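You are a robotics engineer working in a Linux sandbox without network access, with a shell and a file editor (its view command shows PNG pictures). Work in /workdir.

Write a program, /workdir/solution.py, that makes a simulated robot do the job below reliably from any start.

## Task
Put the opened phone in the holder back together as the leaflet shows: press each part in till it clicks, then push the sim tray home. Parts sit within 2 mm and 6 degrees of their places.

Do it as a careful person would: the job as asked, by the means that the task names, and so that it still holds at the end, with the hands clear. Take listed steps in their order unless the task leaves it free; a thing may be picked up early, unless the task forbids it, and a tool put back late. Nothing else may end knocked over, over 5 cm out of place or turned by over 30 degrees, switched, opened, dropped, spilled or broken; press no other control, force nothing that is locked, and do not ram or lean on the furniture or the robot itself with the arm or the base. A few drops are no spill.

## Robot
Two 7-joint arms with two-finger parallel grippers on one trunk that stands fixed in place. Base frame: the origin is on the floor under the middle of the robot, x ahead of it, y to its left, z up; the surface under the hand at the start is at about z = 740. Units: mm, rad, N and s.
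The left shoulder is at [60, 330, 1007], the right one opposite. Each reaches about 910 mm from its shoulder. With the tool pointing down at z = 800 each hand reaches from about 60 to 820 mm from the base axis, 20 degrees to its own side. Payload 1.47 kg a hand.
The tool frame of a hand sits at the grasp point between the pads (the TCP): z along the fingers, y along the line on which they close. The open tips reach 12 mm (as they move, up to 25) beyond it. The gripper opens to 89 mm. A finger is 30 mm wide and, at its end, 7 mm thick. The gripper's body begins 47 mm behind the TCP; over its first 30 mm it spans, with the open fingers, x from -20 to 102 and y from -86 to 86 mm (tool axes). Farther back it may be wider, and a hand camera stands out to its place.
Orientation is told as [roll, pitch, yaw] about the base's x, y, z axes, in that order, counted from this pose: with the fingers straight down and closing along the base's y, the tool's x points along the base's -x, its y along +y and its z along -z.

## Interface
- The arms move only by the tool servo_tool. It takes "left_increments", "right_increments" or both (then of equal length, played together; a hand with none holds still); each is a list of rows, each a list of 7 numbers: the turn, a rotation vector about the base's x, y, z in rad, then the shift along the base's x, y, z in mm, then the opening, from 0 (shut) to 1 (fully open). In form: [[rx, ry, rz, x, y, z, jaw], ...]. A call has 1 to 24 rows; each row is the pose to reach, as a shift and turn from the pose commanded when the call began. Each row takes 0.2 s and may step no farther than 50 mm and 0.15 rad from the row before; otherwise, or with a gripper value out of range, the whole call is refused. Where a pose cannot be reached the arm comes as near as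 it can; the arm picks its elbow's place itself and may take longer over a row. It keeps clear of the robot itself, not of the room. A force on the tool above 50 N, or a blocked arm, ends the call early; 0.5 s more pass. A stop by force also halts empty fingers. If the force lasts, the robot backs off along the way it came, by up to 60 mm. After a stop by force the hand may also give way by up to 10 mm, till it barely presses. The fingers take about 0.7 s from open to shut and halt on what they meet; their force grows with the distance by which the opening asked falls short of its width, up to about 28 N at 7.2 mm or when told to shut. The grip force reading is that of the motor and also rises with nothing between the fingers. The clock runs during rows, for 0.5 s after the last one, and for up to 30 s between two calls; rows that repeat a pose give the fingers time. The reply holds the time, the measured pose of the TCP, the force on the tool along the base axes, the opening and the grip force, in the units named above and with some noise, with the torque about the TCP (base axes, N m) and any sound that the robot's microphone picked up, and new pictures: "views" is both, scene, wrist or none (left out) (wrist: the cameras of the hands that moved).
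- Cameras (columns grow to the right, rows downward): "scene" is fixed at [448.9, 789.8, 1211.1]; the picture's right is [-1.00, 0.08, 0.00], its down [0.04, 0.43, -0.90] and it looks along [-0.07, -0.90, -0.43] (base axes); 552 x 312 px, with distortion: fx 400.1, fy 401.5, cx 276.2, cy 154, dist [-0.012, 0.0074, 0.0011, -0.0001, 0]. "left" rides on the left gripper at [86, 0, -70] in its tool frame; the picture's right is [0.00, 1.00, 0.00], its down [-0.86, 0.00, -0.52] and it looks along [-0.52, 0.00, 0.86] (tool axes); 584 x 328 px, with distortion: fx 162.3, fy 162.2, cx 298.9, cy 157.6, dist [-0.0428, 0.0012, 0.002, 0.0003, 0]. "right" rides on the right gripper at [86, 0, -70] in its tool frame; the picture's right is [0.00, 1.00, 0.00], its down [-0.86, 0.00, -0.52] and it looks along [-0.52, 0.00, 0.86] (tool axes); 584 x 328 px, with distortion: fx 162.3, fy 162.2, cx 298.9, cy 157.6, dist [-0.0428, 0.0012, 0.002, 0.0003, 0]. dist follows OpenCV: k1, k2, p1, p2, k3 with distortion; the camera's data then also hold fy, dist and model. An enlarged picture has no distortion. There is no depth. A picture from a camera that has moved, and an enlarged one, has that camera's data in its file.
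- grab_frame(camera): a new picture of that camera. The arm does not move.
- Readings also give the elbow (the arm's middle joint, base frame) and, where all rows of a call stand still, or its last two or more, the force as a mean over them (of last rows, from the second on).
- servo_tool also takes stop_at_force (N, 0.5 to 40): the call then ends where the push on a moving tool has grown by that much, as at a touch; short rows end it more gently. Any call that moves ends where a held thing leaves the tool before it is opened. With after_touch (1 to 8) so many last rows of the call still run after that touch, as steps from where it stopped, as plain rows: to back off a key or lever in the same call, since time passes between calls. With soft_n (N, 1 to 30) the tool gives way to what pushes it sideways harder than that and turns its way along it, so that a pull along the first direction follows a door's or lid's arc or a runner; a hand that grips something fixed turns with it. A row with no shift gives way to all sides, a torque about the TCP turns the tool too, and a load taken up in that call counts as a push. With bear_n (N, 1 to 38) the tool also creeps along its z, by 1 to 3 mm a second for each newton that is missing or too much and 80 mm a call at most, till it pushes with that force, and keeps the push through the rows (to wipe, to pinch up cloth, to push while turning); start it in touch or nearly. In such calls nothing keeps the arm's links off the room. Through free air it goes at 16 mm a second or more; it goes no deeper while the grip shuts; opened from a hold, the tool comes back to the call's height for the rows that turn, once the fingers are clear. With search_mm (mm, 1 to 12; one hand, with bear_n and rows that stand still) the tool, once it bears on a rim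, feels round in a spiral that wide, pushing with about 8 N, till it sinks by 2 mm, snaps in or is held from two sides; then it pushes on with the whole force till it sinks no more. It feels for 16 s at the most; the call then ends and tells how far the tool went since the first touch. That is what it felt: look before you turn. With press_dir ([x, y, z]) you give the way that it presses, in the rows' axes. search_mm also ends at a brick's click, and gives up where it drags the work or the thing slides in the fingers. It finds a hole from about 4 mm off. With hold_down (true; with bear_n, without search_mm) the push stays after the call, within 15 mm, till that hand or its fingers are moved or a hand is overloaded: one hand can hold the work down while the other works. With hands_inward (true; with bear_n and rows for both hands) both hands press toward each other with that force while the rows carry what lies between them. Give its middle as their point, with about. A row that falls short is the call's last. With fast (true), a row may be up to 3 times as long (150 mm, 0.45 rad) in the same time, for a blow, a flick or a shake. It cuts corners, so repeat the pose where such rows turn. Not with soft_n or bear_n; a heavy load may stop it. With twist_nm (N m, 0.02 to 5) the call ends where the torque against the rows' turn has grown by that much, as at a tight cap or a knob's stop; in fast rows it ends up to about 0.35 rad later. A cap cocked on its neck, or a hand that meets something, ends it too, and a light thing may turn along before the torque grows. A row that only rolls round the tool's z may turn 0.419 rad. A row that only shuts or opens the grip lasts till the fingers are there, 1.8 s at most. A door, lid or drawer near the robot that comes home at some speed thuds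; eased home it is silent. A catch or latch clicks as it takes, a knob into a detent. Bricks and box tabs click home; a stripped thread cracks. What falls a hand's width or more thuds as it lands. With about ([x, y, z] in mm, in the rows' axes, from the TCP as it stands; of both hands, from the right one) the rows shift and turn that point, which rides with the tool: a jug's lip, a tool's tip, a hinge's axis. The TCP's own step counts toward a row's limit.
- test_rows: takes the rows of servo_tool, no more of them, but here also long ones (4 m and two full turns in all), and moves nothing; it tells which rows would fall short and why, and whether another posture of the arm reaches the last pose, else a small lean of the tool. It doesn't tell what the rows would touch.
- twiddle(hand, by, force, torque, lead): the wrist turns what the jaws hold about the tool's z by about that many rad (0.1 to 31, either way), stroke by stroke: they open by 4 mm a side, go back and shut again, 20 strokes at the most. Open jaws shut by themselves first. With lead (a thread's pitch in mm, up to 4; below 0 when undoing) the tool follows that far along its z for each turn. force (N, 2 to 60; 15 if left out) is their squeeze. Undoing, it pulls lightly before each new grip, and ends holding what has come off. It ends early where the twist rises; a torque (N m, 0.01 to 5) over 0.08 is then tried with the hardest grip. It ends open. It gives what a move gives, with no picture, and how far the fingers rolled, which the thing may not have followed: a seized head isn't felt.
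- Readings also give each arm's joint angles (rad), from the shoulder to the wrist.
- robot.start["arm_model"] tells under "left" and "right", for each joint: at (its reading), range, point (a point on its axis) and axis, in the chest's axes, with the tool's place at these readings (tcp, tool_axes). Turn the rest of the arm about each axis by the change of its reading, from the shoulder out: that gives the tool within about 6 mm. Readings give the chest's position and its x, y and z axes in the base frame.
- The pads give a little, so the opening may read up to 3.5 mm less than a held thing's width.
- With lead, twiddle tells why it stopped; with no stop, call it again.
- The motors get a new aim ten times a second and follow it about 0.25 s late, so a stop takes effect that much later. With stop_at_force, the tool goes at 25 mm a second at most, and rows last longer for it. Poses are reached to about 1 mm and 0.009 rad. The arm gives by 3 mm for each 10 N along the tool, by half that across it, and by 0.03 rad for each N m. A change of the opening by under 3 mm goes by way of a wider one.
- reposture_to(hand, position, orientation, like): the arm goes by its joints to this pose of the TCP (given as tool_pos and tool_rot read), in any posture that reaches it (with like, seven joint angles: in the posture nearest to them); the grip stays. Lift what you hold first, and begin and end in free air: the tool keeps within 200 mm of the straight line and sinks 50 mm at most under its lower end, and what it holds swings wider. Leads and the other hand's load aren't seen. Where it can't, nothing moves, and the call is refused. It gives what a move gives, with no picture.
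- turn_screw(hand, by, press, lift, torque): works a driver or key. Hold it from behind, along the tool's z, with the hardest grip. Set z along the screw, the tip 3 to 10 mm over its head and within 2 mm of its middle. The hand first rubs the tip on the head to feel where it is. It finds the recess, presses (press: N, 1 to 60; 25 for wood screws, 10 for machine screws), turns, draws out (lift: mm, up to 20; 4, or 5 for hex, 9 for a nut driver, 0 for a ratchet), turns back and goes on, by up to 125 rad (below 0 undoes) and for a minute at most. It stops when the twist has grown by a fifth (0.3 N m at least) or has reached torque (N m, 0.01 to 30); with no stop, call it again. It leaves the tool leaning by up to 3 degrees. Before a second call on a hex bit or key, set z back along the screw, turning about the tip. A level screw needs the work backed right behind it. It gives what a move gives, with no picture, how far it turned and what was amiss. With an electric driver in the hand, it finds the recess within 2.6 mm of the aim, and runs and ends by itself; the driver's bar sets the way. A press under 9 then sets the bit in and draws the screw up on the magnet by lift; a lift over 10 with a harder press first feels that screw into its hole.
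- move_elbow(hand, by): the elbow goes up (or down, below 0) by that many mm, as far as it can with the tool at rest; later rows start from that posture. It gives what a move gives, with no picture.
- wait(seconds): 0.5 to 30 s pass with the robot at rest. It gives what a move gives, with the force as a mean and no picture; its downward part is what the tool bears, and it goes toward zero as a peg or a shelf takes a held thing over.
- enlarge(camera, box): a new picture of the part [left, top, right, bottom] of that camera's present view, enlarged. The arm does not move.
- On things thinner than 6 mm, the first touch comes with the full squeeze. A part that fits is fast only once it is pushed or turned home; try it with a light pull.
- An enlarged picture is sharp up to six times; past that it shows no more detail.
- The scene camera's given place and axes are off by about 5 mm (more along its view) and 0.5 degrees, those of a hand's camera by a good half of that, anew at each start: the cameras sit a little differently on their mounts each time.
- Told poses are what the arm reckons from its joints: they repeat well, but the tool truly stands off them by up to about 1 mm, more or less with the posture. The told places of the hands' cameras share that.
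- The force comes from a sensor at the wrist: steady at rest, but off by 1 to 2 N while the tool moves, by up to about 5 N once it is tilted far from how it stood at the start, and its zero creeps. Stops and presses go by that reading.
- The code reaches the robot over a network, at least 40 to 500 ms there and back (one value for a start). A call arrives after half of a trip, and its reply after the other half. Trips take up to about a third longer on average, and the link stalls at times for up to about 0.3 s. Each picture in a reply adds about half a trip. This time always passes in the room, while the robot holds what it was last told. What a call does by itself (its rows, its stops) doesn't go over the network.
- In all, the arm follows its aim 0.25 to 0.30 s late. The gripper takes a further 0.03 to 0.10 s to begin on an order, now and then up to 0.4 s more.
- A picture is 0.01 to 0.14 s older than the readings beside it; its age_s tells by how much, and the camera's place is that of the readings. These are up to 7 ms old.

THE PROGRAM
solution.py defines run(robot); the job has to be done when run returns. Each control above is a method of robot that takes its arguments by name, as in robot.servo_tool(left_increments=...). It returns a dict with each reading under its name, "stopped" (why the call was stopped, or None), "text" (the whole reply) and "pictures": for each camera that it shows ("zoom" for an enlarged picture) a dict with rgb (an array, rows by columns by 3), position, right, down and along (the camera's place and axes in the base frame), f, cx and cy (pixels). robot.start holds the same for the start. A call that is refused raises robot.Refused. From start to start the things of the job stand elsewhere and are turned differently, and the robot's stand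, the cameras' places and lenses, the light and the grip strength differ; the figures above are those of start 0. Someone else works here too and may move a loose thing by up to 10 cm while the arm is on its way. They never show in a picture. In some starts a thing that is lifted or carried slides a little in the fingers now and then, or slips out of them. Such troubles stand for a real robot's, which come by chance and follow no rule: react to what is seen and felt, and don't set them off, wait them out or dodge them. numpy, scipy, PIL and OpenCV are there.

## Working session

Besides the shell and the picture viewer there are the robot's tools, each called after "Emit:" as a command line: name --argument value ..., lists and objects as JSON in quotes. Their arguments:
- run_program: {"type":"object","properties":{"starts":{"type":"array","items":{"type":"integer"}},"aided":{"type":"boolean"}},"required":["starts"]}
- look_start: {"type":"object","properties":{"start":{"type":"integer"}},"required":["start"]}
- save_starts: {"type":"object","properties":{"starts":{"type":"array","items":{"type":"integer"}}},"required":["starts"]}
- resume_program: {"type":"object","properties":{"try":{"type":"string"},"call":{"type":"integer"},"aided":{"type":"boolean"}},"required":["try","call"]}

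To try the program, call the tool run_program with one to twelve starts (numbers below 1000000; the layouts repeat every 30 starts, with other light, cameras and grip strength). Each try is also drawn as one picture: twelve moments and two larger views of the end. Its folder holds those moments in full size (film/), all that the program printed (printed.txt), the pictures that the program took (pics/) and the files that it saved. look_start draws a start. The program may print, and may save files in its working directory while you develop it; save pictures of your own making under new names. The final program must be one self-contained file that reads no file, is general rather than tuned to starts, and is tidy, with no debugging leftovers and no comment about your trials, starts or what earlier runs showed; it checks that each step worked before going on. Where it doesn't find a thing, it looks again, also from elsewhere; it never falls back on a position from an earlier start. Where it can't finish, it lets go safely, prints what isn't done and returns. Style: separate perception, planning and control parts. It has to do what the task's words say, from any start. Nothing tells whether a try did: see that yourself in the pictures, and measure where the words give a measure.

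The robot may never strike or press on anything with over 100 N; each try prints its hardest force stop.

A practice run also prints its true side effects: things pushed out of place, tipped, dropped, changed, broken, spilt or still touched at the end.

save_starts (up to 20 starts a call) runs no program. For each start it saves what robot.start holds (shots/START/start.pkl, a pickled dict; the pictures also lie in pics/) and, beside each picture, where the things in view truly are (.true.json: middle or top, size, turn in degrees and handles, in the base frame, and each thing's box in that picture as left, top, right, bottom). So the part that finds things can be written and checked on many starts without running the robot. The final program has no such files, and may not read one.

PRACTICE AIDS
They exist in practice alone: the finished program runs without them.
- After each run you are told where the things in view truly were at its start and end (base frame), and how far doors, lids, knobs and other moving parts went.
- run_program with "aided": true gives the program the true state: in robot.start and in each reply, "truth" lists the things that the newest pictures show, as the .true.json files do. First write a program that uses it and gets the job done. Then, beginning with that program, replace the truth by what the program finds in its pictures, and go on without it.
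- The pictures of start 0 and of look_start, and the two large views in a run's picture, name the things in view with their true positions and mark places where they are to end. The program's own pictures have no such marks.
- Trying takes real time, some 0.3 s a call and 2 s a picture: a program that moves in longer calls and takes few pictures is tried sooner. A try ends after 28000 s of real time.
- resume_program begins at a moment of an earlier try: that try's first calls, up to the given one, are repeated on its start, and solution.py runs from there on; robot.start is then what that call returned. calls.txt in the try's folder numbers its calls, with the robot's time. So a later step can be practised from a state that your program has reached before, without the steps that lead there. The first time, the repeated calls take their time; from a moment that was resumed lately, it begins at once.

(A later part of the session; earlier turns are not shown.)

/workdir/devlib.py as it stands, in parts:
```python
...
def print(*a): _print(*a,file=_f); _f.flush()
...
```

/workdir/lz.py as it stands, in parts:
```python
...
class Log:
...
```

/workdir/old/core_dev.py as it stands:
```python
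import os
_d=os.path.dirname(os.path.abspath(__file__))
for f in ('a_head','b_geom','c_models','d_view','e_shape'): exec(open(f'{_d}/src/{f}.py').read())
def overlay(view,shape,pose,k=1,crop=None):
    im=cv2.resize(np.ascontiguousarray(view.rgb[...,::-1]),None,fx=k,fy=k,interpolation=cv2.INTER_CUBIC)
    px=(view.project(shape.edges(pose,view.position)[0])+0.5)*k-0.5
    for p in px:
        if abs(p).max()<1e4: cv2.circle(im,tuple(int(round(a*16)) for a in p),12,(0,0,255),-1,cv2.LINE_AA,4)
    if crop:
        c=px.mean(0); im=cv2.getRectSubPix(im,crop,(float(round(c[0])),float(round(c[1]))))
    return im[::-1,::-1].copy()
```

```bash
cd /workdir; cat src/i_job* 
```

```text
# ---------------------------------------------------------------------------------------------------------------------
# The job: finding things
# ---------------------------------------------------------------------------------------------------------------------

TILTS = (0.5, 0.95, 1.45)
MISS = {}


def note(*words):
    pass


class Finder:
    """Finds things with one arm. The two arms reckon places a little differently, so each keeps its own measurements."""

    def __init__(self, robot, side, progress):
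        self.arm, self.progress = Arm(robot, side, progress), progress
        self.reach = self.arm.reach
        self.rest = self.reach.facing((540, 450 * self.reach.outward, TABLE + 170))
        self.phone = self.mat = None
        self.part = None         # the part being worked on
        self.whereabouts = None  # where it was last, once it is off its pedestal
        self.held = None         # its pose in the hand's frame, while it is held

    @property
    def table(self):
        return TABLE if self.phone is None else self.phone.origin[2] - PHONE_FLOOR

    @property
    def shape(self):
        return SHAPES[self.part.name]

    @property
    def seat(self):
        return self.phone * self.part.seat

    def relief(self):
        return Relief(self.phone, self.mat, self.arm.side, self.progress.fitted, PARTS[PARTS.index(self.part) + 1:])

    def go(self, goal, opening=None):
        """Travel clear above everything on the table."""
        load = [self.held.place(box_points(self.shape))] if self.held else []
        self.arm.travel(goal, self.table + (43 if load else 51), load, opening)

    def park(self):
        self.go(self.rest, OPEN)

    def view_from(self, point, height, yaw=0.0):
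        """Bring the open hand over a point, or as near to that as it reaches upright."""
        self.go(self.reach.nearest(self.reach.facing((point[0], point[1], self.table + height), yaw)), OPEN)

    def face(self, point, distance, yaw=0.0):
        """Point the open hand at a point, from that far above it."""
        self.go(self.reach.lean_to((0, 0, -distance), self.reach.facing(point, yaw)), OPEN)

    def touch(self, point, slack, force=2.0, yaw=0.0):
        """Lower a corner of the shut fingers onto a point whose height is known within the slack. Gives its height."""
        pose = self.reach.lean_to(CORNER, self.reach.facing(point, yaw), PRESS_LEAN)
        self.go(pose.raised(slack + 6), 0)
        self.arm.move(pose.raised(slack), pace=4, stop_at_force=4)
        if not self.arm.feel([0, 0, -2 * slack], force):
            raise Trouble("the fingers felt nothing there")
        return self.arm.pose.place(CORNER)[2]

    def survey(self, name, z, near, yaw=0.0):
        """Find the phone or a mat in wide pictures, from several places if need be."""
        centre = near
        for shift in ((-120, 0), (-120, 0), (-200, 90), (-200, -90), (0, 0), (-60, 120), (-60, -120)):
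            self.view_from(at(*centre[:2], 0, yaw).place([*shift, 0]), 230, yaw)
            match = locate(self.arm.look_around(), name, at(*near[:2], z), 260, np.pi, count=5)
            note("survey", name, match)
            if match.score > 0.55 and match.colour > 0.55:
                return match.pose
            centre = match.pose.origin if centre is near else near
        raise Trouble(f"the {name} is not to be seen")

    def measure_phone(self):
        """Find the phone, and from it how the camera sits on the hand."""
        arm = self.arm
        for swing in (0, 0.25, -0.25):
            rough = self.progress.phone = self.survey("phone", TABLE + PHONE_FLOOR, self.progress.phone.origin)
            views = []
            for back, height, yaw in ((95, 130, 0), (13, 90, 2.5), (13, 90, 1.0), (13, 90, -0.7)):
                self.view_from(rough.place([-back, 0, 0]), height, (yaw + swing) * self.reach.outward)
                views.append(arm.look(rough * at(-13), 52))
            seen = locate(views[-1], "battery bed", rough, 16, 0.06, (9, 9, 9, 1e-3, 1e-3, 0.1)).pose
            mount, phone, agreement = calibrate(views, rough, self.touch(seen.place([-30, 0, 0]), 10))
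            note("phone", phone, mount * [1, 1, 1, 1e3, 1e3, 1e3], agreement)
            if agreement > 0.75:
                arm.mount, self.phone = mount, phone
                return
        raise Trouble("the pictures of the phone do not agree")

    def marks_in_sight(self, hand, part, gap):
        """The phone's marks that are not hidden with the hand and the part at these poses in the phone's frame."""
        marks, eye = phone_with(self.progress.fitted), self.arm.eye.nudged(self.arm.mount).origin
        half = self.shape.body.length / 2, self.shape.body.width / 2
        shown = marks.only(lambda points: unhidden(hand.read(points), eye, gap, hand.inverse() * part, half))
        return shown if len(shown.points) > 0.3 * len(marks.points) else None

    def refresh_phone(self, marks):
        """Measure the phone anew, since the arm's reckoning shifts with its posture. Tells whether it was seen."""
        view = self.arm.look_at(self.phone.place(marks.outline), 8)
        starts = [self.phone * at(u, v) for u, v in ((0, 0), (2.5, 0), (-2.5, 0), (0, 2.5), (0, -2.5))]
        match = max((fit([view], marks, start, self.phone, (3, 3, 3, 0.003, 0.003, 0.01)) for start in starts),
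                    key=lambda match: match.score)
        note("approach", self.part.name, match, view, self.phone, dict(shown=marks.outline, n=len(self.progress.fitted)), self.arm.read("joint angles")[:3])
        if match.score > 0.5:
            self.phone = match.pose.levelled()
        return match.score > 0.5

    def inspect(self, guess):
        """Look closely at the part's pedestal, and feel how high the part lies. Gives its pose, or None."""
        part = self.part
        self.face(guess.origin, 55)
        view = self.arm.look(guess, self.shape.radius + 10)
        match = locate(view, part.name, guess, 10, 0.12 if part.symmetry else 0, (20, 20, 1, 1e-3, 1e-3, 0.5))
        note("inspect", part.name, match, view, guess)
        if not convincing(match):
            return None
        pose = view.slide(match.pose, self.touch(match.pose.place(part.crown), 4.5) - part.crown[2])
        note("felt", pose.origin[2] - self.table, "seen", match.pose.origin[2] - self.table)
        pose = fit([view], self.shape, pose, pose, LYING).pose
        self.mat = self.mat.shifted(pose.origin - guess.origin)
        return pose

    def find_on_mat(self):
        """The pose of the part on its pedestal, or None. Where it is not, the mat may have been moved."""
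        pose = self.mat and self.inspect(self.mat * self.part.rest)
        if pose is None:
            last = self.mat or self.phone.shifted([0, 240 * self.reach.outward, 0])
            seen = self.survey(f"{self.arm.side} mat", self.table, last.origin, QUARTER * self.reach.outward)
            self.mat = seen * at(yaw=wrap(seen.yaw - last.yaw, QUARTER) + last.yaw - seen.yaw)
            pose = self.inspect(self.mat * self.part.rest)
        return pose

    def find_in_phone(self, yaw):
        """The pose of the part where it lies over its place with about that yaw, or None."""
        self.face(self.seat.origin, 55)
        guess = (self.seat * at(yaw=yaw - self.seat.yaw)).raised(1.2)
        view = self.arm.look(guess, self.shape.radius + 8)
        match = locate(view, self.part.name, guess, 6, 0.15 if self.part.symmetry else 0, (5, 5, 0.4, 0.08, 0.08, 0.2))
        note("in phone", self.part.name, match, view, guess)
        return match.pose if convincing(match) else None

    def suspects(self, view, point, radius):
        """Points round a point where the part may lie: outside the phone first, then inside."""
        def outside(points):
            taken = [view.covers(self.phone.raised(z), (88, 47), points) for z in (-15, RIM)]
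            for part in PARTS[PARTS.index(self.part) + 1:]:
                if part.side == self.arm.side:
                    taken.append(view.covers(self.mat * part.rest, abs(SHAPES[part.name].points).max(0) + 4, points))
            return ~np.any(taken, axis=0) & (self.phone.read(points)[..., 0] < LEAFLET - 40)

        yield from blots(view, self.shape, at(*point[:2], self.table + 9), radius, 4, outside)
        inside = self.phone.raised(4)
        if np.hypot(*(point - inside.origin)[:2]) < radius + 80:
            yield from (pose.origin for pose in search(view, self.shape, inside, 85, np.pi, 3))
            yield from blots(view, self.shape, inside, 85, 2, lambda points: view.covers(inside, (80, 39), points))

    def confirm(self, shape, pose):
        """Look closely at what may be the shape, from two sides. Gives its pose, or None if it is something else."""
        toward = np.arctan2(*-pose.axes[1::-1, 2]) if pose.tilt > 0.5 else 0.7 * self.reach.outward
        views = []
        for swing in (-0.7, 0.7):
            self.face(pose.origin, 55, toward + swing)
            views.append(self.arm.look(at(*pose.origin), shape.radius + 14))
            starts = [pose, *search(views[-1], shape, pose, 14, 0.2, 2)]
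            match = best(fit(views[-1:], shape, start, start, LOOSE, (14, 8, 4, 3)) for start in starts)
            note("confirm", self.part.name, match, views[-1], pose, dict(under=shape is not self.shape))
            if not convincing(match):
                return None
            pose = match.pose
        match = fit(views, shape, pose, pose, LOOSE, (20, 14, 8, 5, 3, 3))
        note("* both", self.part.name, match, match.pose.origin[2] - self.table, np.degrees(match.pose.tilt))
        return match.pose if convincing(match) else None

    def hunt(self, point):
        """Look for the part round a point, from one side after another and ever more widely; it may lie anyhow."""
        underside, doubts = self.shape.underside(), []
        for yaw, radius in ((0, 100), (1, 100), (2, 100), (0, 190), (1, 190), (3, 130)):
            self.face([*point[:2], self.table], 1.5 * radius, yaw * QUARTER * self.reach.outward)
            view = self.arm.look(at(*point[:2], self.table), radius)
            note("hunt", self.part.name, view)
            sightings = []
            for spot in self.suspects(view, point, radius):
                close = self.arm.look(at(*spot), self.shape.radius + 14)
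                match = recognise(close, self.shape, spot, [0])
                if match.score < 0.85:
                    match = best([match, recognise(close, self.shape, spot, TILTS)])
                    doubts.append(recognise(close, underside, spot, [0, *TILTS[:2]]))
                    note("suspect under", self.part.name, doubts[-1])
                note("suspect", self.part.name, match, close)
                sightings.append(match)
                if match.score > 0.85 and convincing(match):
                    break
            for shape, side, matches in ((self.shape, at(), sightings), (underside, OVER, doubts if yaw else [])):
                match = best(matches) if matches else None
                pose = match and match.score > 0.7 and convincing(match) and self.confirm(shape, match.pose)
                if pose:
                    return pose * side
                matches[:] = [other for other in matches if other is not match]
        raise Trouble("it is nowhere to be seen")

    def see_in_hand(self, grip):
        """See how the part sits between the fingers. It may have slid down in them."""
        if not self.arm.holds(grip.width):
            raise Trouble("it left the fingers")
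        guess = self.arm.pose * self.held
        view = self.arm.look(guess, self.shape.radius + 6)
        along = 1.5 - abs(self.held.axes[1, :2])
        firm, slid = (locate(view, self.part.name, guess, 5, 0, (*along * give, 0.7 * give, 0.1, 0.1, 0.02)) for give in (1, 4))
        match = slid if slid.score > firm.score + 0.08 else firm
        note("in hand", self.part.name, match, view, guess, "slid" * (match is slid))
        if match.score > 0.5:
            self.held = self.arm.pose.inverse() * match.pose
```

```bash
cd /workdir; cat src/j_fit* src/k_run* devlib.py
```

```text
# ---------------------------------------------------------------------------------------------------------------------
# The job: handling the parts
# ---------------------------------------------------------------------------------------------------------------------

SQUEEZE = {"battery": 3.5, "cover": 4}
ATTEMPTS = 14


class Handler(Finder):
    """Grips, carries, lays down, draws along and presses the part."""

    def reach_for(self, pose, grip):
        """Lower the open fingers round the part, after a last look at it. Gives its pose."""
        arm, part = self.arm, self.part
        up = np.cross(np.cross((pose * grip.hand).axes[:, 1], [0, 0, 1]), (pose * grip.hand).axes[:, 1])
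        rise = 16 - min(part.hold[2] + 3, 0) + self.shape.radius * np.sin(pose.tilt)
        self.go((pose * grip.hand).shifted(rise * up), grip.width + 14)
        view = arm.look(at(*pose.origin), self.shape.radius + 5)
        match = locate(view, part.name, pose, 4, 0.05 if part.symmetry else 0, (1, 1, 0.02, 1e-3, 1e-3, 0.05))
        note("before grip", part.name, match, view, pose)
        if convincing(match):
            pose = match.pose
        elif not grip.slack:
            raise Trouble("it is no longer where it was")
        hand = pose * grip.hand
        if arm.move(hand.shifted(up * (grip.slack and grip.slack + 2)), pace=3.5, opening=grip.width + 7, stop_at_force=3):
            raise Trouble("the fingers met something on their way down")
        if grip.slack:
            arm.feel(hand.origin - arm.aim.origin)
            note("* pinch short by", (arm.pose.origin - hand.origin) @ up, "slack", grip.slack)
        else:
            arm.settle(hand, (0.6, 0.6, 0.5))
        return pose

    def lift(self, grip, held):
        arm = self.arm
        note("grip", arm.gap, arm.read("grip_force"), round(np.degrees(grip.hand.tilt)))
        self.held = held
        arm.move(*(arm.aim.raised(up) for up in (4, 8, 20)), pace=12, rest=0)
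        if not arm.holds(grip.width):
            raise Trouble("it did not stay in the fingers")

    def pick(self, pose, grip):
        pose = self.reach_for(pose, grip)
        self.arm.ease_fingers(grip.width - (3.5 if grip.slack else SQUEEZE.get(self.part.name, 2.5)))
        held = self.arm.pose.inverse() * pose
        held.origin[1] = grip.hand.inverse().origin[1]
        self.lift(grip, held)

    def release(self):
        arm = self.arm
        self.held = None
        arm.open_fingers(arm.gap + 5)
        arm.move(arm.aim.raised(4), arm.aim.raised(30), pace=16)

    def approach(self, hand):
        """Carry the part to a hand pose in the phone's frame, and measure the phone from there or from a little aside."""
        for aside in (0, 30, 60, 90, 120):
            stand = hand.shifted([0, aside * self.reach.outward, aside / 4])
            marks = self.marks_in_sight(stand, stand * self.held, self.arm.gap)
            if marks and self.reach.allows(self.phone * stand):
                self.go(self.phone * stand)
                if self.refresh_phone(marks):
                    break
        if not self.arm.is_at(self.phone * hand, 6):
            self.go(self.phone * hand)

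    def set_down(self, grip, place):
        """Line the held part up over a place, lower it till it or the fingers touch, and let it go."""
        arm = self.arm
        self.see_in_hand(grip)
        now = arm.pose * self.held
        over = at(*place.origin[:2], now.origin[2] - 3, place.yaw)
        hand = over * self.held.inverse()
        if now.tilt < 0.06 or not self.reach.allows(hand, hand.raised(-10)):
            hand = over * now.levelled().inverse() * arm.pose
        arm.move(hand, pace=4, stop_at_force=4)
        aim = hand
        for _ in range(4):
            touched = arm.feel([0, 0, place.origin[2] - (arm.pose * self.held).origin[2] - 3], 1.5)
            miss = (arm.pose.origin - hand.origin) * [1, 1, 0]
            note("down", touched, miss, (arm.pose * self.held).origin[2] - place.origin[2])
            if not arm.holds(grip.width):
                raise Trouble("it left the fingers")
            if np.linalg.norm(miss) < 0.4:
                break
            aim = aim.shifted(-0.3 * miss)
            arm.move(Frame([*aim.origin[:2], arm.pose.origin[2] + 3], hand.axes), pace=4)
        self.release()

    def lay_down(self):
        """Lay the held part right side up on a free spot of the mat. One that the hand cannot turn that far is stood
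        on its edge and swung over on it."""
        arm, relief = self.arm, self.relief()
        places = free_places(relief, self.part, self.mat, arm.pose.origin, self.seat.yaw)
        place, hinge, angle = plan_laying(self.reach, relief, self.part, self.held, arm.gap, places)
        steep = place * hinge * at(pitch=angle)
        hand = steep * hinge.inverse() * self.held.inverse()
        self.whereabouts = place
        note("* lay down", place, np.degrees(angle), "hand", hand, np.degrees(hand.tilt))
        self.go(hand.raised(14))
        arm.move(hand.raised(7), pace=4, stop_at_force=4)
        arm.feel([0, 0, -12], 1.5)
        if angle > 0.6:
            pinch = min(([x, 0, -tip_depth(arm.gap)] for x in (-FINGER, FINGER)),
                        key=lambda corner: np.linalg.norm(corner - self.held.origin))
            lever = steep.read(hand.place(pinch))
            arc = [(place * hinge * at(pitch=a)).place(lever) - steep.place(lever) for a in np.linspace(angle, 0.6, 9)]
            note("* arc", lever, arm.pose.origin - hand.origin)
            self.held = None
            arm.move(*(arm.aim.shifted(shift).raised(-1.5) for shift in arc), pace=3, stop_at_force=15)
        self.release()

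    def drag(self, spot, motion, yaw=0.0):
        """Put a fingertip on a spot of the part and draw the part along by a level motion."""
        arm = self.arm
        self.touch(spot, 4.5, 2, yaw)
        pressed = arm.aim.raised(-1.4)
        arm.move(pressed, motion * pressed, pace=1.5, stop_at_force=15)
        note("* dragged", (motion * pressed).origin - pressed.origin, arm.read("wrist_force"))
        arm.move(arm.aim.raised(3), arm.aim.raised(14), pace=11, rest=0)

    def press(self, part):
        """Press on a part in the phone, harder each time, till it clicks."""
        arm, owed = self.arm, self.progress.owed
        crown = (self.phone * part.seat).place(part.crown)
        height = self.touch(crown + [0, 0, 1], 4, 3)
        note("press", 3, height - crown[2], self.progress.owed)
        for force in (5, 9, 15):
            if self.progress.owed < max(owed, 1):
                break
            arm.feel([0, 0, -3 - 0.7 * force], force)
            note("press", force, arm.pose.place(CORNER)[2] - crown[2], self.progress.owed)
        arm.move(arm.aim.raised(12), pace=6, rest=0)

    def let_go(self):
        """After a mishap, empty the hand where that does no harm."""
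        arm = self.arm
        if self.held and arm.grips:
            with suppress(Trouble):
                self.lay_down()
        if self.held and arm.grips:
            arm.feel([0, 0, self.table - arm.pose.origin[2]], 2, 4)
        if self.held:
            self.whereabouts, self.held = arm.pose.levelled(), None
        arm.move(arm.aim.raised(2), opening=arm.gap + 5, rest=3)


class Fitter(Handler):
    """Brings one part after another home, whatever happens to it on the way."""

    def fit(self, part):
        self.part, self.whereabouts, failures = part, None, 0
        self.progress.owed, self.progress.pops = int(part is not TRAY), 0
        for _ in range(ATTEMPTS):
            try:
                if self.advance(self.find(), failures):
                    self.progress.fitted.append(part)
                    return
                failures = 0
            except Trouble as trouble:
                note("RETRY", trouble)
                reason, failures = trouble, failures + 1
                self.let_go()
        raise Trouble(reason if failures else "it does not come to lie as it should")

    def find(self):
        if self.whereabouts is None:
            pose = self.find_on_mat() or self.hunt((self.mat * self.part.rest).origin)
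        else:
            near = self.part is not TRAY and np.hypot(*(self.whereabouts.origin - self.seat.origin)[:2]) < 1
            pose = near and self.find_in_phone(self.whereabouts.yaw) or self.hunt(self.whereabouts.origin)
        self.whereabouts = pose
        return pose

    def advance(self, pose, failures):
        """Take the next step with the part at that pose, another one after each failure. Tells whether it is home."""
        part = self.part
        if part is not TRAY and lies_at(part, pose, self.seat, 6, 0.35) and failures % 3 != 2:
            return self.bed_in(pose, 0.6 if failures else 1.5)
        rest = self.mat * part.rest
        if lies_at(part, pose, rest, 5, 0.08) and abs(pose.origin[2] - rest.origin[2]) < 3 and failures % 3 != 2:
            pose = rest * offset(part, pose, rest)
            if part is TRAY:
                return self.fit_tray(pose)
            plans = [(plan_grip(self.reach, part, pose, self.seat), self.seat)]
        else:
            plans = plan_pinches(self.reach, self.relief(), part, pose, rest if part is TRAY else self.seat)
        if not plans or failures % 5 == 4:
            spot = pose.place(box_points(self.shape, 0)).max(0) if pose.tilt > 0.1 else pose.place(part.crown)
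            yaw, shift = plan_drag(self.reach, self.relief(), part, pose, spot)
            self.drag(spot, at(*shift), yaw)
            return False
        grip, place = plans[max(failures - 1, 0) % len(plans)]
        if grip.slack:
            note("* pinch", len(plans), np.degrees((pose * grip.hand).tilt), pose * grip.hand, "to", place)
        self.pick(pose, grip)
        self.deliver(grip, place)
        return False

    def deliver(self, grip, place):
        """Take the held part to its place in the phone, or the sim tray to its pedestal, or lay it down."""
        if place is None:
            self.lay_down()
        elif self.part is TRAY:
            self.go((place * grip.hand).raised(14))
            self.set_down(grip, place)
            self.whereabouts = None
        else:
            seat = self.phone.inverse() * place
            self.approach((seat * grip.hand).raised(14))
            self.set_down(grip, self.phone * seat * at(*MISS.pop(self.part.name, ())))
            self.whereabouts = self.phone * seat

    def bed_in(self, pose, tolerance):
        """Draw a part that lies over its place into it, and press it. Tells whether it is home."""
        part = self.part
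        for _ in range(3):
            local = offset(part, pose, self.seat).levelled()
            self.whereabouts, now = at(*self.seat.origin, pose.yaw - local.yaw), self.seat * local
            if self.progress.owed <= 0 or max(np.hypot(*local.origin[:2]), abs(local.yaw) * self.shape.radius) < tolerance:
                break
            self.drag(now.place(part.crown), self.seat.raised(local.origin[2]) * now.inverse())
            pose = self.find_in_phone(self.whereabouts.yaw)
            if pose is None:
                raise Trouble("it has gone astray")
        self.press(part)
        self.refasten()
        if self.progress.owed > 0:
            raise Trouble("it does not click")
        return True

    def refasten(self):
        """Press again what has been heard to spring out."""
        for part in [COVER] if self.part is TRAY else reversed(self.progress.fitted):
            if self.progress.pops and self.progress.owed > 0:
                self.press(part)

    # --- the sim tray

    def see_tray(self, guess, sag):
        view = self.arm.look(guess, 18)
        match = locate(view, TRAY.name, guess, 4, 0, (2, 2, sag, 0.1, 0.2, 0.05))
        note("tray", TRAY.name, match, view, guess)
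        if match.score < 0.5:
            raise Trouble("it is not to be seen between the fingers")
        return view, match.pose

    def grip_tray(self, pose, grip):
        """Grip the tray again and again till it stays flat, and lift it.

        Gives how far off the camera is when it judges the tray's distance by its size.
        """
        arm = self.arm
        pose = self.reach_for(pose, grip)
        for _ in range(4):
            arm.ease_fingers(grip.width - 2.5)
            view, seen = self.see_tray(pose, 3)
            if seen.tilt < 0.05:
                flat = view.slide(seen, pose.origin[2])
                bias = (flat.origin - seen.origin) @ arm.pose.axes
                self.lift(grip, arm.pose.inverse() * flat)
                return bias
            arm.ease_fingers(grip.width + 5)
        raise Trouble("it tips over in the fingers")

    def feel_cover(self, grip):
        """The height of the phone's floor, by a touch on the cover with the tips that reach below the held tray."""
        arm = self.arm
        tips = [[x, 0, -tip_depth(grip.width)] for x in (-FINGER, FINGER)]
        hand = self.phone * at(TRAY.seat.origin[0]) * grip.hand
        hand = hand.raised(self.phone.origin[2] + COVER_TOP - hand.place(tips)[:, 2].min())
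        self.go(hand.raised(9))
        arm.move(hand.raised(4), pace=4, stop_at_force=4)
        if not arm.feel([0, 0, -8]):
            raise Trouble("the fingers did not feel the cover")
        return arm.pose.place(tips)[:, 2].min() - COVER_TOP

    def slide_in(self, grip, bias):
        """Feed the held tray into its slot till the fingers are nearly at the phone. Gives its pose there."""
        def feed(distance, force):
            arm.feel(distance * inward, force)
            note("slot", mouth.read((arm.pose * self.held).origin), arm.read("wrist_force"))
            return mouth.read((arm.pose * self.held).origin)[1]

        arm = self.arm
        floor = self.feel_cover(grip)
        self.approach(MOUTH * at(0, -8) * self.held.inverse())
        note("floor felt - seen", floor - self.phone.origin[2])
        self.phone = at(*self.phone.origin[:2], floor, self.phone.yaw)
        seen = self.see_tray(arm.pose * self.held.shifted(-bias), 1)[1]
        self.held = (arm.pose.inverse() * seen).shifted(bias)
        mouth, inward = self.phone * MOUTH, self.phone.axes[:, 1]
        for height in (0, 0.4, -0.4, 0.8, -0.8, 1.2, -1.2, 1.7, -1.7):
            hand = mouth * at(0, -4, height) * self.held.inverse()
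            arm.move(hand, pace=4)
            arm.settle(hand, (0.35, 1, 0.2), hop=-3 * inward)
            depth = feed(11, 1.5)
            for _ in range(2):
                if 1.2 < depth < 5:  # caught on the edge of the floor inside
                    arm.move(arm.aim.shifted(-0.7 * inward).raised(0.35))
                    depth = feed(5, 3)
            if depth > 5 and feed(13.5 - depth, 3) > 10:
                return arm.pose * self.held
            arm.move(arm.aim.shifted(-(mouth.read((arm.pose * self.held).origin)[1] + 4) * inward), pace=3)
            if not arm.holds(grip.width):
                raise Trouble("it left the fingers")
        raise Trouble("it does not enter its slot")

    def push_tray(self, height, lean, force):
        """Push on the end of the tray, lightly: a hard push at the phone's side would spring the cover."""
        arm, inward = self.arm, self.phone.axes[:, 1]
        self.go(self.phone * at(TRAY.seat.origin[0], -SIDE - 24, height, -QUARTER, max(lean, 0.3)) * at(*-CORNER), 0)
        arm.feel(27 * inward, force, 1.2)
        note("pushed", -SIDE - self.phone.read(arm.pose.place(CORNER))[1], self.phone.read(arm.pose.place(CORNER))[2] - height)
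        arm.move(arm.aim.shifted(-20 * inward), pace=8)

    def see_overhang(self):
        slot = self.phone * at(TRAY.seat.origin[0], -SIDE - 8)
        self.face(slot.origin, 55)
        view = self.arm.look(slot, 24)
        note("* overhang", "-", view, tray_overhang(view, self.phone), dict(phone=(self.phone.origin, self.phone.axes)))
        return tray_overhang(view, self.phone)

    def fit_tray(self, pose):
        arm = self.arm
        grip = plan_grip(self.reach, TRAY, pose, self.phone * MOUTH * at(0, 15))
        tray = self.slide_in(grip, self.grip_tray(pose, grip))
        height, self.held, self.whereabouts = self.phone.read(tray.origin)[2] - 0.3, None, tray
        arm.ease_fingers(grip.width + 8)
        arm.move(*(arm.aim.shifted(-back * self.phone.axes[:, 1]) for back in (6, 20)), pace=8)
        if self.see_overhang() < 6:
            raise Trouble("it did not stay in its slot")
        for force, lower in ((3, 0), (3, 0.7), (4, 0), (6, 0.7), (9, 0)):
            self.refasten()
            self.push_tray(height - lower, grip.hand.tilt, force)
            if self.see_overhang() < 0.8 and self.progress.owed <= 0:
                return True
        raise Trouble("it does not go home")


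def assemble(hands):
    for hand in hands.values():
        with suppress(Trouble):
            hand.arm.unwind(hand.rest)
    working = None
    for side, part in [(side, None) for side in hands] + [(part.side, part) for part in PARTS]:
        if working and working is not hands[side]:
            working.park()
        working = hands[side]
        if part:
            working.fit(part)
        else:
            working.measure_phone()


def run(robot):
    progress = Progress()
    hands = {side: Fitter(robot, side, progress) for side in ("right", "left")}
    try:
        assemble(hands)
        print("The phone is back together.")
    except Trouble as trouble:
        undone = [part.name for part in PARTS if part not in progress.fitted]
        print(f"Stopped at the {undone[0]}: {trouble}. Not done: {', '.join(undone)}.")
    for hand in hands.values():
        with suppress(Trouble):
            hand.let_go()
            hand.park()
import pickle
np.set_printoptions(precision=2,suppress=True,linewidth=170)
LOG=[]
def note(*w):
    out=[]; view=[x for x in w if isinstance(x,View)]; m=[x for x in w if isinstance(x,Match)]; fr=[x for x in w if isinstance(x,Frame)]
    for x in w:
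        if isinstance(x,Match):
            d=fr[0].step_to(x.pose)*[1,1,1,57.3,57.3,57.3] if fr else np.r_[x.pose.origin,np.degrees(x.pose.yaw)]
            out.append('%s s%.2f c%.2f'%(np.round(d,1),x.score,x.colour))
        elif isinstance(x,Frame):
            if not m: out.append(str(np.r_[x.origin,np.degrees(x.yaw)]))
        elif isinstance(x,(View,dict)): pass
        elif isinstance(x,(float,np.floating)): out.append('%.2f'%x)
        else: out.append(str(x))
    if view:
        v=view[0]; fz=lambda f:(f.origin,f.axes)
        LOG.append(dict(tag=w[0],name=w[1],img=np.clip(v.image,0,255).astype(np.uint8),camera=fz(v.camera),focal=v.focal,centre=v.centre,dist=v.dist,pose=fz(m[0].pose) if m else None,guess=fz(fr[0]) if fr else None))
        LOG[-1].update(*[x for x in w if isinstance(x,dict)])
        with open('log.pkl','ab') as f: pickle.dump(LOG[-1],f)
        out.append('#%d'%(len(LOG)-1))
    print(*out)
class Resumed:
    """dev only: gives a resumed robot the start's arm model and pictures"""
    def __init__(s,robot,n):
        s.r=robot; s.start=pickle.load(open(f'/workdir/shots/{n}/start.pkl','rb'))
    def __getattr__(s,k): return getattr(s.r,k)
def resumed_hand(robot,n,side,mount=None,phone=None):
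    h=Hand(Resumed(robot,n),side,[]); a=h.arm; a.reply=robot.start; a.aim=a.pose; a.opening=a.gap
    if mount is not None: a.mount=np.array(mount,float)
    h.phone=phone
    return h
RES=[]; _print=print; _f=open('notes.txt','w')
def print(*a): _print(*a,file=_f); _f.flush()
def summary(): _print('FAILED',[r for r in RES if 'True' not in r])
TRUE={'main board':'green main board','large camera':'large silver camera','small camera':'small gold camera','earpiece':'black earpiece','vibration motor':'motor','charging board':'blue charging board','loudspeaker':'grey loudspeaker','battery':'silver phone battery','ribbon':'orange ribbon link','shield':'black board shield','cover':'teal back cover','sim tray':'loaded sim tray'}
def truth_of(h,part):
    r=h.arm.robot.grab_frame(camera=h.arm.side)
    return [{k:t[k] for k in ('centre','yaw','tilt','foot_top_z','size')} for t in r.get('truth',[]) if TRUE[part.name] in t['name']]
def record(h,part,where):
    for yaw,up in ((0,110),(QUARTER*h.arm.reach.outward,110)):
        h.go(h.arm.reach.lean_to((0,0,-up),h.arm.reach.facing([*where[:2],h.table],yaw)),OPEN)
        t=truth_of(h,part)
        note('dropped',part.name,h.arm.look(at(*where[:2],h.table+5),75),dict(truth=t,where=where,phone=(h.phone.origin,h.phone.axes),mat=(h.mat.origin,h.mat.axes),n=len(h.fitted)))
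        if t: note('dropped',part.name,h.arm.look(at(*t[0]['centre']),SHAPES[part.name].radius+12),dict(truth=t))
    note('* TRUTH',part.name,t,'stop',where,'rest',(h.mat*part.rest).origin,'seat',(h.phone*part.seat).origin)
import re
def revive(robot,run,n,side):
    """dev: a Hand with the measurements noted in an earlier run"""
    L=open(f'/workdir/runs/{run}/notes.txt').read().splitlines(); num=lambda s:[[float(x) for x in g.split()] for g in re.findall(r'\[([^\]]*)\]',s)]
    p,m=num([l for l in L if l.startswith('phone')][side=='right'])[:2]
    h=Hand(Resumed(robot,n),side,[]); a=h.arm; a.take(robot.start); a.aim=a.pose; a.opening=a.gap
    a.mount=np.array(m)/[1,1,1,1e3,1e3,1e3]; h.phone=at(*p[:3],np.radians(p[3]))
    q=[num(l)[0] for l in L if l.startswith(f'survey {side} mat')]
    if q: h.mat=at(*q[-1][:3],wrap(np.radians(q[-1][3]),QUARTER))
    return h
import time as _time
_T0=_time.time(); LIMIT=900
class TimeUp(BaseException): pass
_order=Arm.order
def _guarded(s,*a,**k):
    if _time.time()-_T0>LIMIT: raise TimeUp
    return _order(s,*a,**k)
Arm.order=_guarded
```

```bash
cd /workdir; cat ed.py lz.py core_dev.py st.py dg.sh part.sh; grep -n "def release" -A12 old/src_030/*.py | head -40; ls runs | tail -5; ls runs/032_start0 | head -20; nproc; free -g | head -2
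```

```text
def sub(f,a,b,n=1):
    f=f if '/' in f or '.' in f else [x for x in __import__('glob').glob('src/*.py') if x[4]==f][0]
    s=open(f).read(); assert a in s,(f,a); open(f,'w').write(s.replace(a,b,n))
# lazy log access: L=Log('032_start0'); L[i] -> entry with view ; L.show(idx,cols,scale)
from core_dev import *
class Log:
    def __init__(s,run):
        d=sorted(glob.glob(f'runs/{run}') or glob.glob(f'runs/{run}*'))[-1]; s.f=open(d+'/log.pkl','rb'); ix=d+'/log.idx'
        if os.path.exists(ix): s.ix=pickle.load(open(ix,'rb')); return
        s.ix=[]
        while 1:
            p=s.f.tell()
            try: e=pickle.load(s.f)
            except EOFError: break
            s.ix.append((p,e['tag'],e['name']))
        pickle.dump(s.ix,open(ix,'wb'))
    def __getitem__(s,i):
        s.f.seek(s.ix[i][0]); e=pickle.load(s.f); o,a=e['camera']
        e['view']=View(dict(rgb=e['img'],position=o,right=a[:,0],down=a[:,1],along=a[:,2],f=e['focal'][0],fy=e['focal'][1],cx=e['centre'][0],cy=e['centre'][1],dist=e['dist']))
        for k in ('pose','guess'): e[k]=e[k] and Frame(*e[k])
        return e
    def show(s,idx,cols=3,scale=.6,fit=False):
        ims=[]
        for i in idx:
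            e=s[i]; sh=SHAPES.get(e['name']); sh=sh.underside() if e.get('under') else sh
            ims.append(overlay(e['view'],sh,e['pose'] if fit and 'shown' not in e else None,text=f"{i} {e['tag']} {e['name']}"))
        mont(ims,cols,'pics/a.png',scale=scale)
if __name__=='__main__': Log(sys.argv[1]).show([int(a) for a in sys.argv[4:] if a!='f'],int(sys.argv[2]),float(sys.argv[3]),'f' in sys.argv)
import os,glob,pickle,sys
_d=os.path.dirname(os.path.abspath(__file__))
for f in sorted(glob.glob(_d+'/src/[a-z]_*.py')): exec(compile(open(f).read(),f,'exec'))
np.set_printoptions(precision=2,suppress=True,linewidth=170)
MOUNT0={'left':np.array([3.051,-0.077,6.457,-2.145e-3,0.687e-3,-1.403e-3]),'right':np.array([1.776,-0.923,1.54,-1.965e-3,-0.168e-3,3.888e-3])}
PHONE0={'left':at(460.21,-49.77,770.24,0.001),'right':at(460.03,-51.04,770.3,0.0)}
def overlay(view,shape,pose,k=1,crop=None,text=None):
    im=cv2.resize(np.clip(view.image[...,::-1],0,255).astype(np.uint8),None,fx=k,fy=k,interpolation=cv2.INTER_CUBIC)
    if pose is not None:
        px=(view.project(pose.place(shape.edges(pose.read(view.camera.origin))))+0.5)*k-0.5
        for p in px:
            if abs(p).max()<1e4: cv2.circle(im,tuple(int(round(a*16)) for a in p),12,(0,0,255),-1,cv2.LINE_AA,4)
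        if crop:
            c=px.mean(0); im=cv2.getRectSubPix(im,crop,(float(round(c[0])),float(round(c[1]))))
    im=im[::-1,::-1].copy()
    if text: cv2.putText(im,text,(4,16),0,0.55,(0,255,255),2)
    return im
from mont import mont
import sys,glob,re,os
# compact per-run digest of notes: st.py RUNPREFIX [max lines per run]
for d in sorted(glob.glob(f'runs/{sys.argv[1]}*')):
    print('##',d[5:]); part=''; n=0
    for l in open(d+'/notes.txt'):
        l=l.strip()
        if l.startswith('====='): part=l[6:].rsplit(' ',1)[0]; continue
        m=re.search(r'\[([^\]]*)\] s([\d.]+) c([\d.]+)',l); show=False
        if m:
            v=[float(x) for x in m[1].split()]; s,c=float(m[2]),float(m[3])
            show=(s<.55 or c<.5 and not l.startswith('in hand')) and not (l.startswith('approach') and s>.5)
            if l.startswith('in phone'): show|=max(abs(v[0]),abs(v[1]))>1.3 or abs(v[5])>2.5 and 'motor' not in l or max(abs(v[3]),abs(v[4]))>5
            if l.startswith('in hand'): show|=max(map(abs,v[:3]))>2 or abs(v[5])>4
            if l.startswith('approach'):
                show|=max(map(abs,v[:3]))>1.8
                j=re.findall(r'\[([^\]]*)\]',l)[1].split(); show|=float(j[1])<0.1 or abs(float(j[0]))>2
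            if l.startswith(('inspect','before')): show|=max(map(abs,v[:2]))>4
        if l.startswith(('TROUBLE','RETRY','*')) or l.startswith('!') and l!='! heard: snap' or l.startswith('press') and not l.startswith(('press 3','press 5')): show=True
        if l.startswith('pushed'): show=abs(float(l.split()[1]))>.6
        if show:
            n+=1
            if n<=int((sys.argv+[8])[2]): print('  ',part[:9],'|',re.sub(r' +',' ',l).replace('; the commanded pose is now the measured one','')[:230 if l[0]=='*' else 120])
# digest: dg.sh RUN PART [maxlines]
awk -v p="===== $2" 'index($0,p)==1{on=1;print;next} /^=====/{on=0} on' runs/$1/notes.txt | grep -av "^inspect\|^felt\|^before\|^suspect\|^hunt\|^confirm\|^approach\|^\* both\|nowhere\|^grip\|pinch short\|^down\|^in hand${4:+\\|$4}" | sed 's/  */ /g; s/\[ /[/g; s/; the commanded pose is now the measured one//; s/.foot_top.*//' | uniq -c | sed 's/^ *1 //' | cut -c1-125 | head -${3:-40}
awk -v p="===== $2" 'index($0,p)==1{on=1;print;next} /^=====/{on=0} on' runs/$1/notes.txt | grep -v "${3:-^inspect\|^felt\|^before}" | sed 's/  */ /g; s/; the commanded pose is now the measured one//' | cut -c1-${4:-110}
030_start27
030_start5
030_start8
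031_start5
032_start0
calls.txt
film
film.png
log.idx
log.pkl
notes.txt
pics
printed.txt
solution.py
2
               total        used        free      shared  buff/cache   available
Mem:               3           0           3           0           0           3
```

```bash
cd /workdir; grep -n "=====" runs/031*/notes.txt | head -30; tail -3 runs/030_start1/calls.txt; grep -n "confirm\|\* both" runs/032_start0/notes.txt | awk -F: '{print $2}' | cut -c1-130 | sed -n '1,400p' | awk 'NR%12==1' | head -40
```

```text
confirm main board [-0.   0.1  0.2  0.8  0.4  0.2] s0.91 c0.87 #15
* both large camera [492.7  48.7 740.3 -76.8] s0.99 c1.00 0.60 0.39
confirm small camera [-0.6 -9.1 -4.4 12.  16.8 -2.9] s1.00 c1.00 #107
confirm small camera [ 7.3  1.  11.4  1.4 15.9 -2.4] s0.68 c1.00 #160
confirm small camera [ 2.8  0.   4.1  0.6  1.4 -0.1] s1.00 c1.00 #211
confirm small camera [ 3.6  0.1  4.5 -0.2  0.9  0. ] s0.95 c1.00 #273
confirm small camera [  9.6 -16.1   3.8  -1.3  12.8  33.7] s0.31 c0.57 #316
confirm small camera [ 9.2 -6.1  7.9 -9.7 -3.3 -9.6] s0.28 c0.58 #378
confirm small camera [ 11.7   1.6  13.2 -18.8  22.1   2.3] s0.96 c1.00 #439
confirm small camera [ -9.1   0.4   8.7  -0.6 -19.3   0.3] s1.00 c1.00 #490
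confirm small camera [ 10.4 -11.4  -0.3  -8.8 -31.3   2.3] s0.36 c0.57 #551
confirm small camera [ 0.3 -5.1 -4.4 16.1 22.1 -3.8] s1.00 c1.00 #596
confirm small camera [ -3.3   8.1   6.4 -17.4 -20.2   2.8] s1.00 c1.00 #657
* both small camera [471.7 122.6 748.  175.8] s0.23 c0.76 8.34 20.82
confirm small camera [ -2.7   7.9   5.4 -19.7 -20.1   2.6] s1.00 c1.00 #780
* both earpiece [508.5 -31.5 773.2  55.1] s0.88 c0.92 33.56 17.47
confirm vibration motor [ 5.6  4.3  3.7 -5.   4.4  4.6] s0.48 c1.00 #916
confirm vibration motor [ 1.3 -2.8 -0.7  7.8  4.9 14. ] s0.71 c1.00 #990
confirm vibration motor [ 3.  -4.8  0.6  6.4 -3.5 10.5] s0.50 c1.00 #1052
* both vibration motor [358.8 122.6 746.   45.4] s0.52 c0.81 6.51 73.63
confirm vibration motor [ 0.5  7.8 -1.5 -9.4  3.1 13.9] s0.90 c1.00 #1189
* both vibration motor [ 453.8   17.7  737.5 -161.4] s0.23 c1.00 -1.99 13.04
confirm vibration motor [ 1.5 -2.2 -0.9  5.9 15.7  0.4] s0.90 c0.99 #1307
confirm vibration motor [-1.4 -7.2 -0.8 13.2  1.7 -6.3] s0.88 c0.97 #1359
* both vibration motor [361.2 130.4 738.2  20.6] s0.10 c0.05 -1.28 12.59
* both loudspeaker [373.2  35.4 740.4  14. ] s0.99 c1.00 0.90 0.40
confirm loudspeaker [ -8.3 -10.3  -3.5  -4.9  10.6  -2.5] s1.00 c1.00 #1613
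confirm loudspeaker [ 15.8 -10.2   3.7   0.7  -1.5  10. ] s0.35 c0.88 #1682
confirm loudspeaker [ -8.3 -12.7  -4.4  -7.4  10.7  -2.5] s0.98 c1.00 #1732
* both loudspeaker [456.4  11.  764.4 -88.2] s0.05 c1.00 24.64 8.41
* both loudspeaker [455.5   6.  773.8 175. ] s0.32 c1.00 34.00 17.60
confirm loudspeaker [ -4.5  -6.8   9.8 -11.2  -1.8  -1.6] s0.89 c1.00 #1943
confirm loudspeaker [ -0.7  -4.   -1.2 -11.5  -3.5   5.5] s0.91 c1.00 #2003
* both loudspeaker [ 456.2 -134.3  764.3  -90.1] s0.04 c1.00 24.58 0.44tail: cannot open 'runs/030_start1/calls.txt' for reading: No such file or directory
```

```bash
cd /workdir; grep -n "def set_down" -A32 old/src_030/*.py | cut -d- -f3- | tail -16; tail -2 runs/030_start5/calls.txt | cut -c1-200; python lz.py 032_start0 3 .55 59 211 212 828 1556 2161; python - <<'E'
from lz import *
L=Log('032_start0'); print(L[59]['img'].shape, L[211]['img'].shape)
print([(i,t) for i,(p,t,n) in enumerate(L.ix) if t=='confirm' and n=='loudspeaker'][:20])
E
```

```text
        arm.ease_fingers(grip.width + 4)
        arm.move(arm.aim.raised(4), arm.aim.raised(30), pace=16)

    def press(self, part, clicks):
        """Press on the part, harder each time, till it clicks."""
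        arm = self.arm
        crown = (self.phone * part.seat).place(part.crown)
        height = self.touch(crown + [0, 0, 1], 4, 3)
        note("press", 3, height - crown[2], arm.clicks - clicks)
        for force in (5, 9, 15):
            if arm.clicks > clicks:
                break
            arm.feel([0, 0, -3 - 0.7 * force], force)
            note("press", force, arm.pose.place(CORNER)[2] - crown[2], arm.clicks - clicks)
        arm.move(arm.aim.raised(12), pace=6, rest=0)
        return arm.clicks > clicks
375 706.9 s servo_tool
376 708.4 s servo_tool
(327, 584, 3) (327, 584, 3)
[(1539, 'confirm'), (1540, 'confirm'), (1550, 'confirm'), (1551, 'confirm'), (1576, 'confirm'), (1577, 'confirm'), (1588, 'confirm'), (1589, 'confirm'), (1600, 'confirm'), (1611, 'confirm'), (1612, 'confirm'), (1613, 'confirm'), (1624, 'confirm'), (1625, 'confirm'), (1647, 'confirm'), (1648, 'confirm'), (1659, 'confirm'), (1660, 'confirm'), (1671, 'confirm'), (1682, 'confirm')]
```

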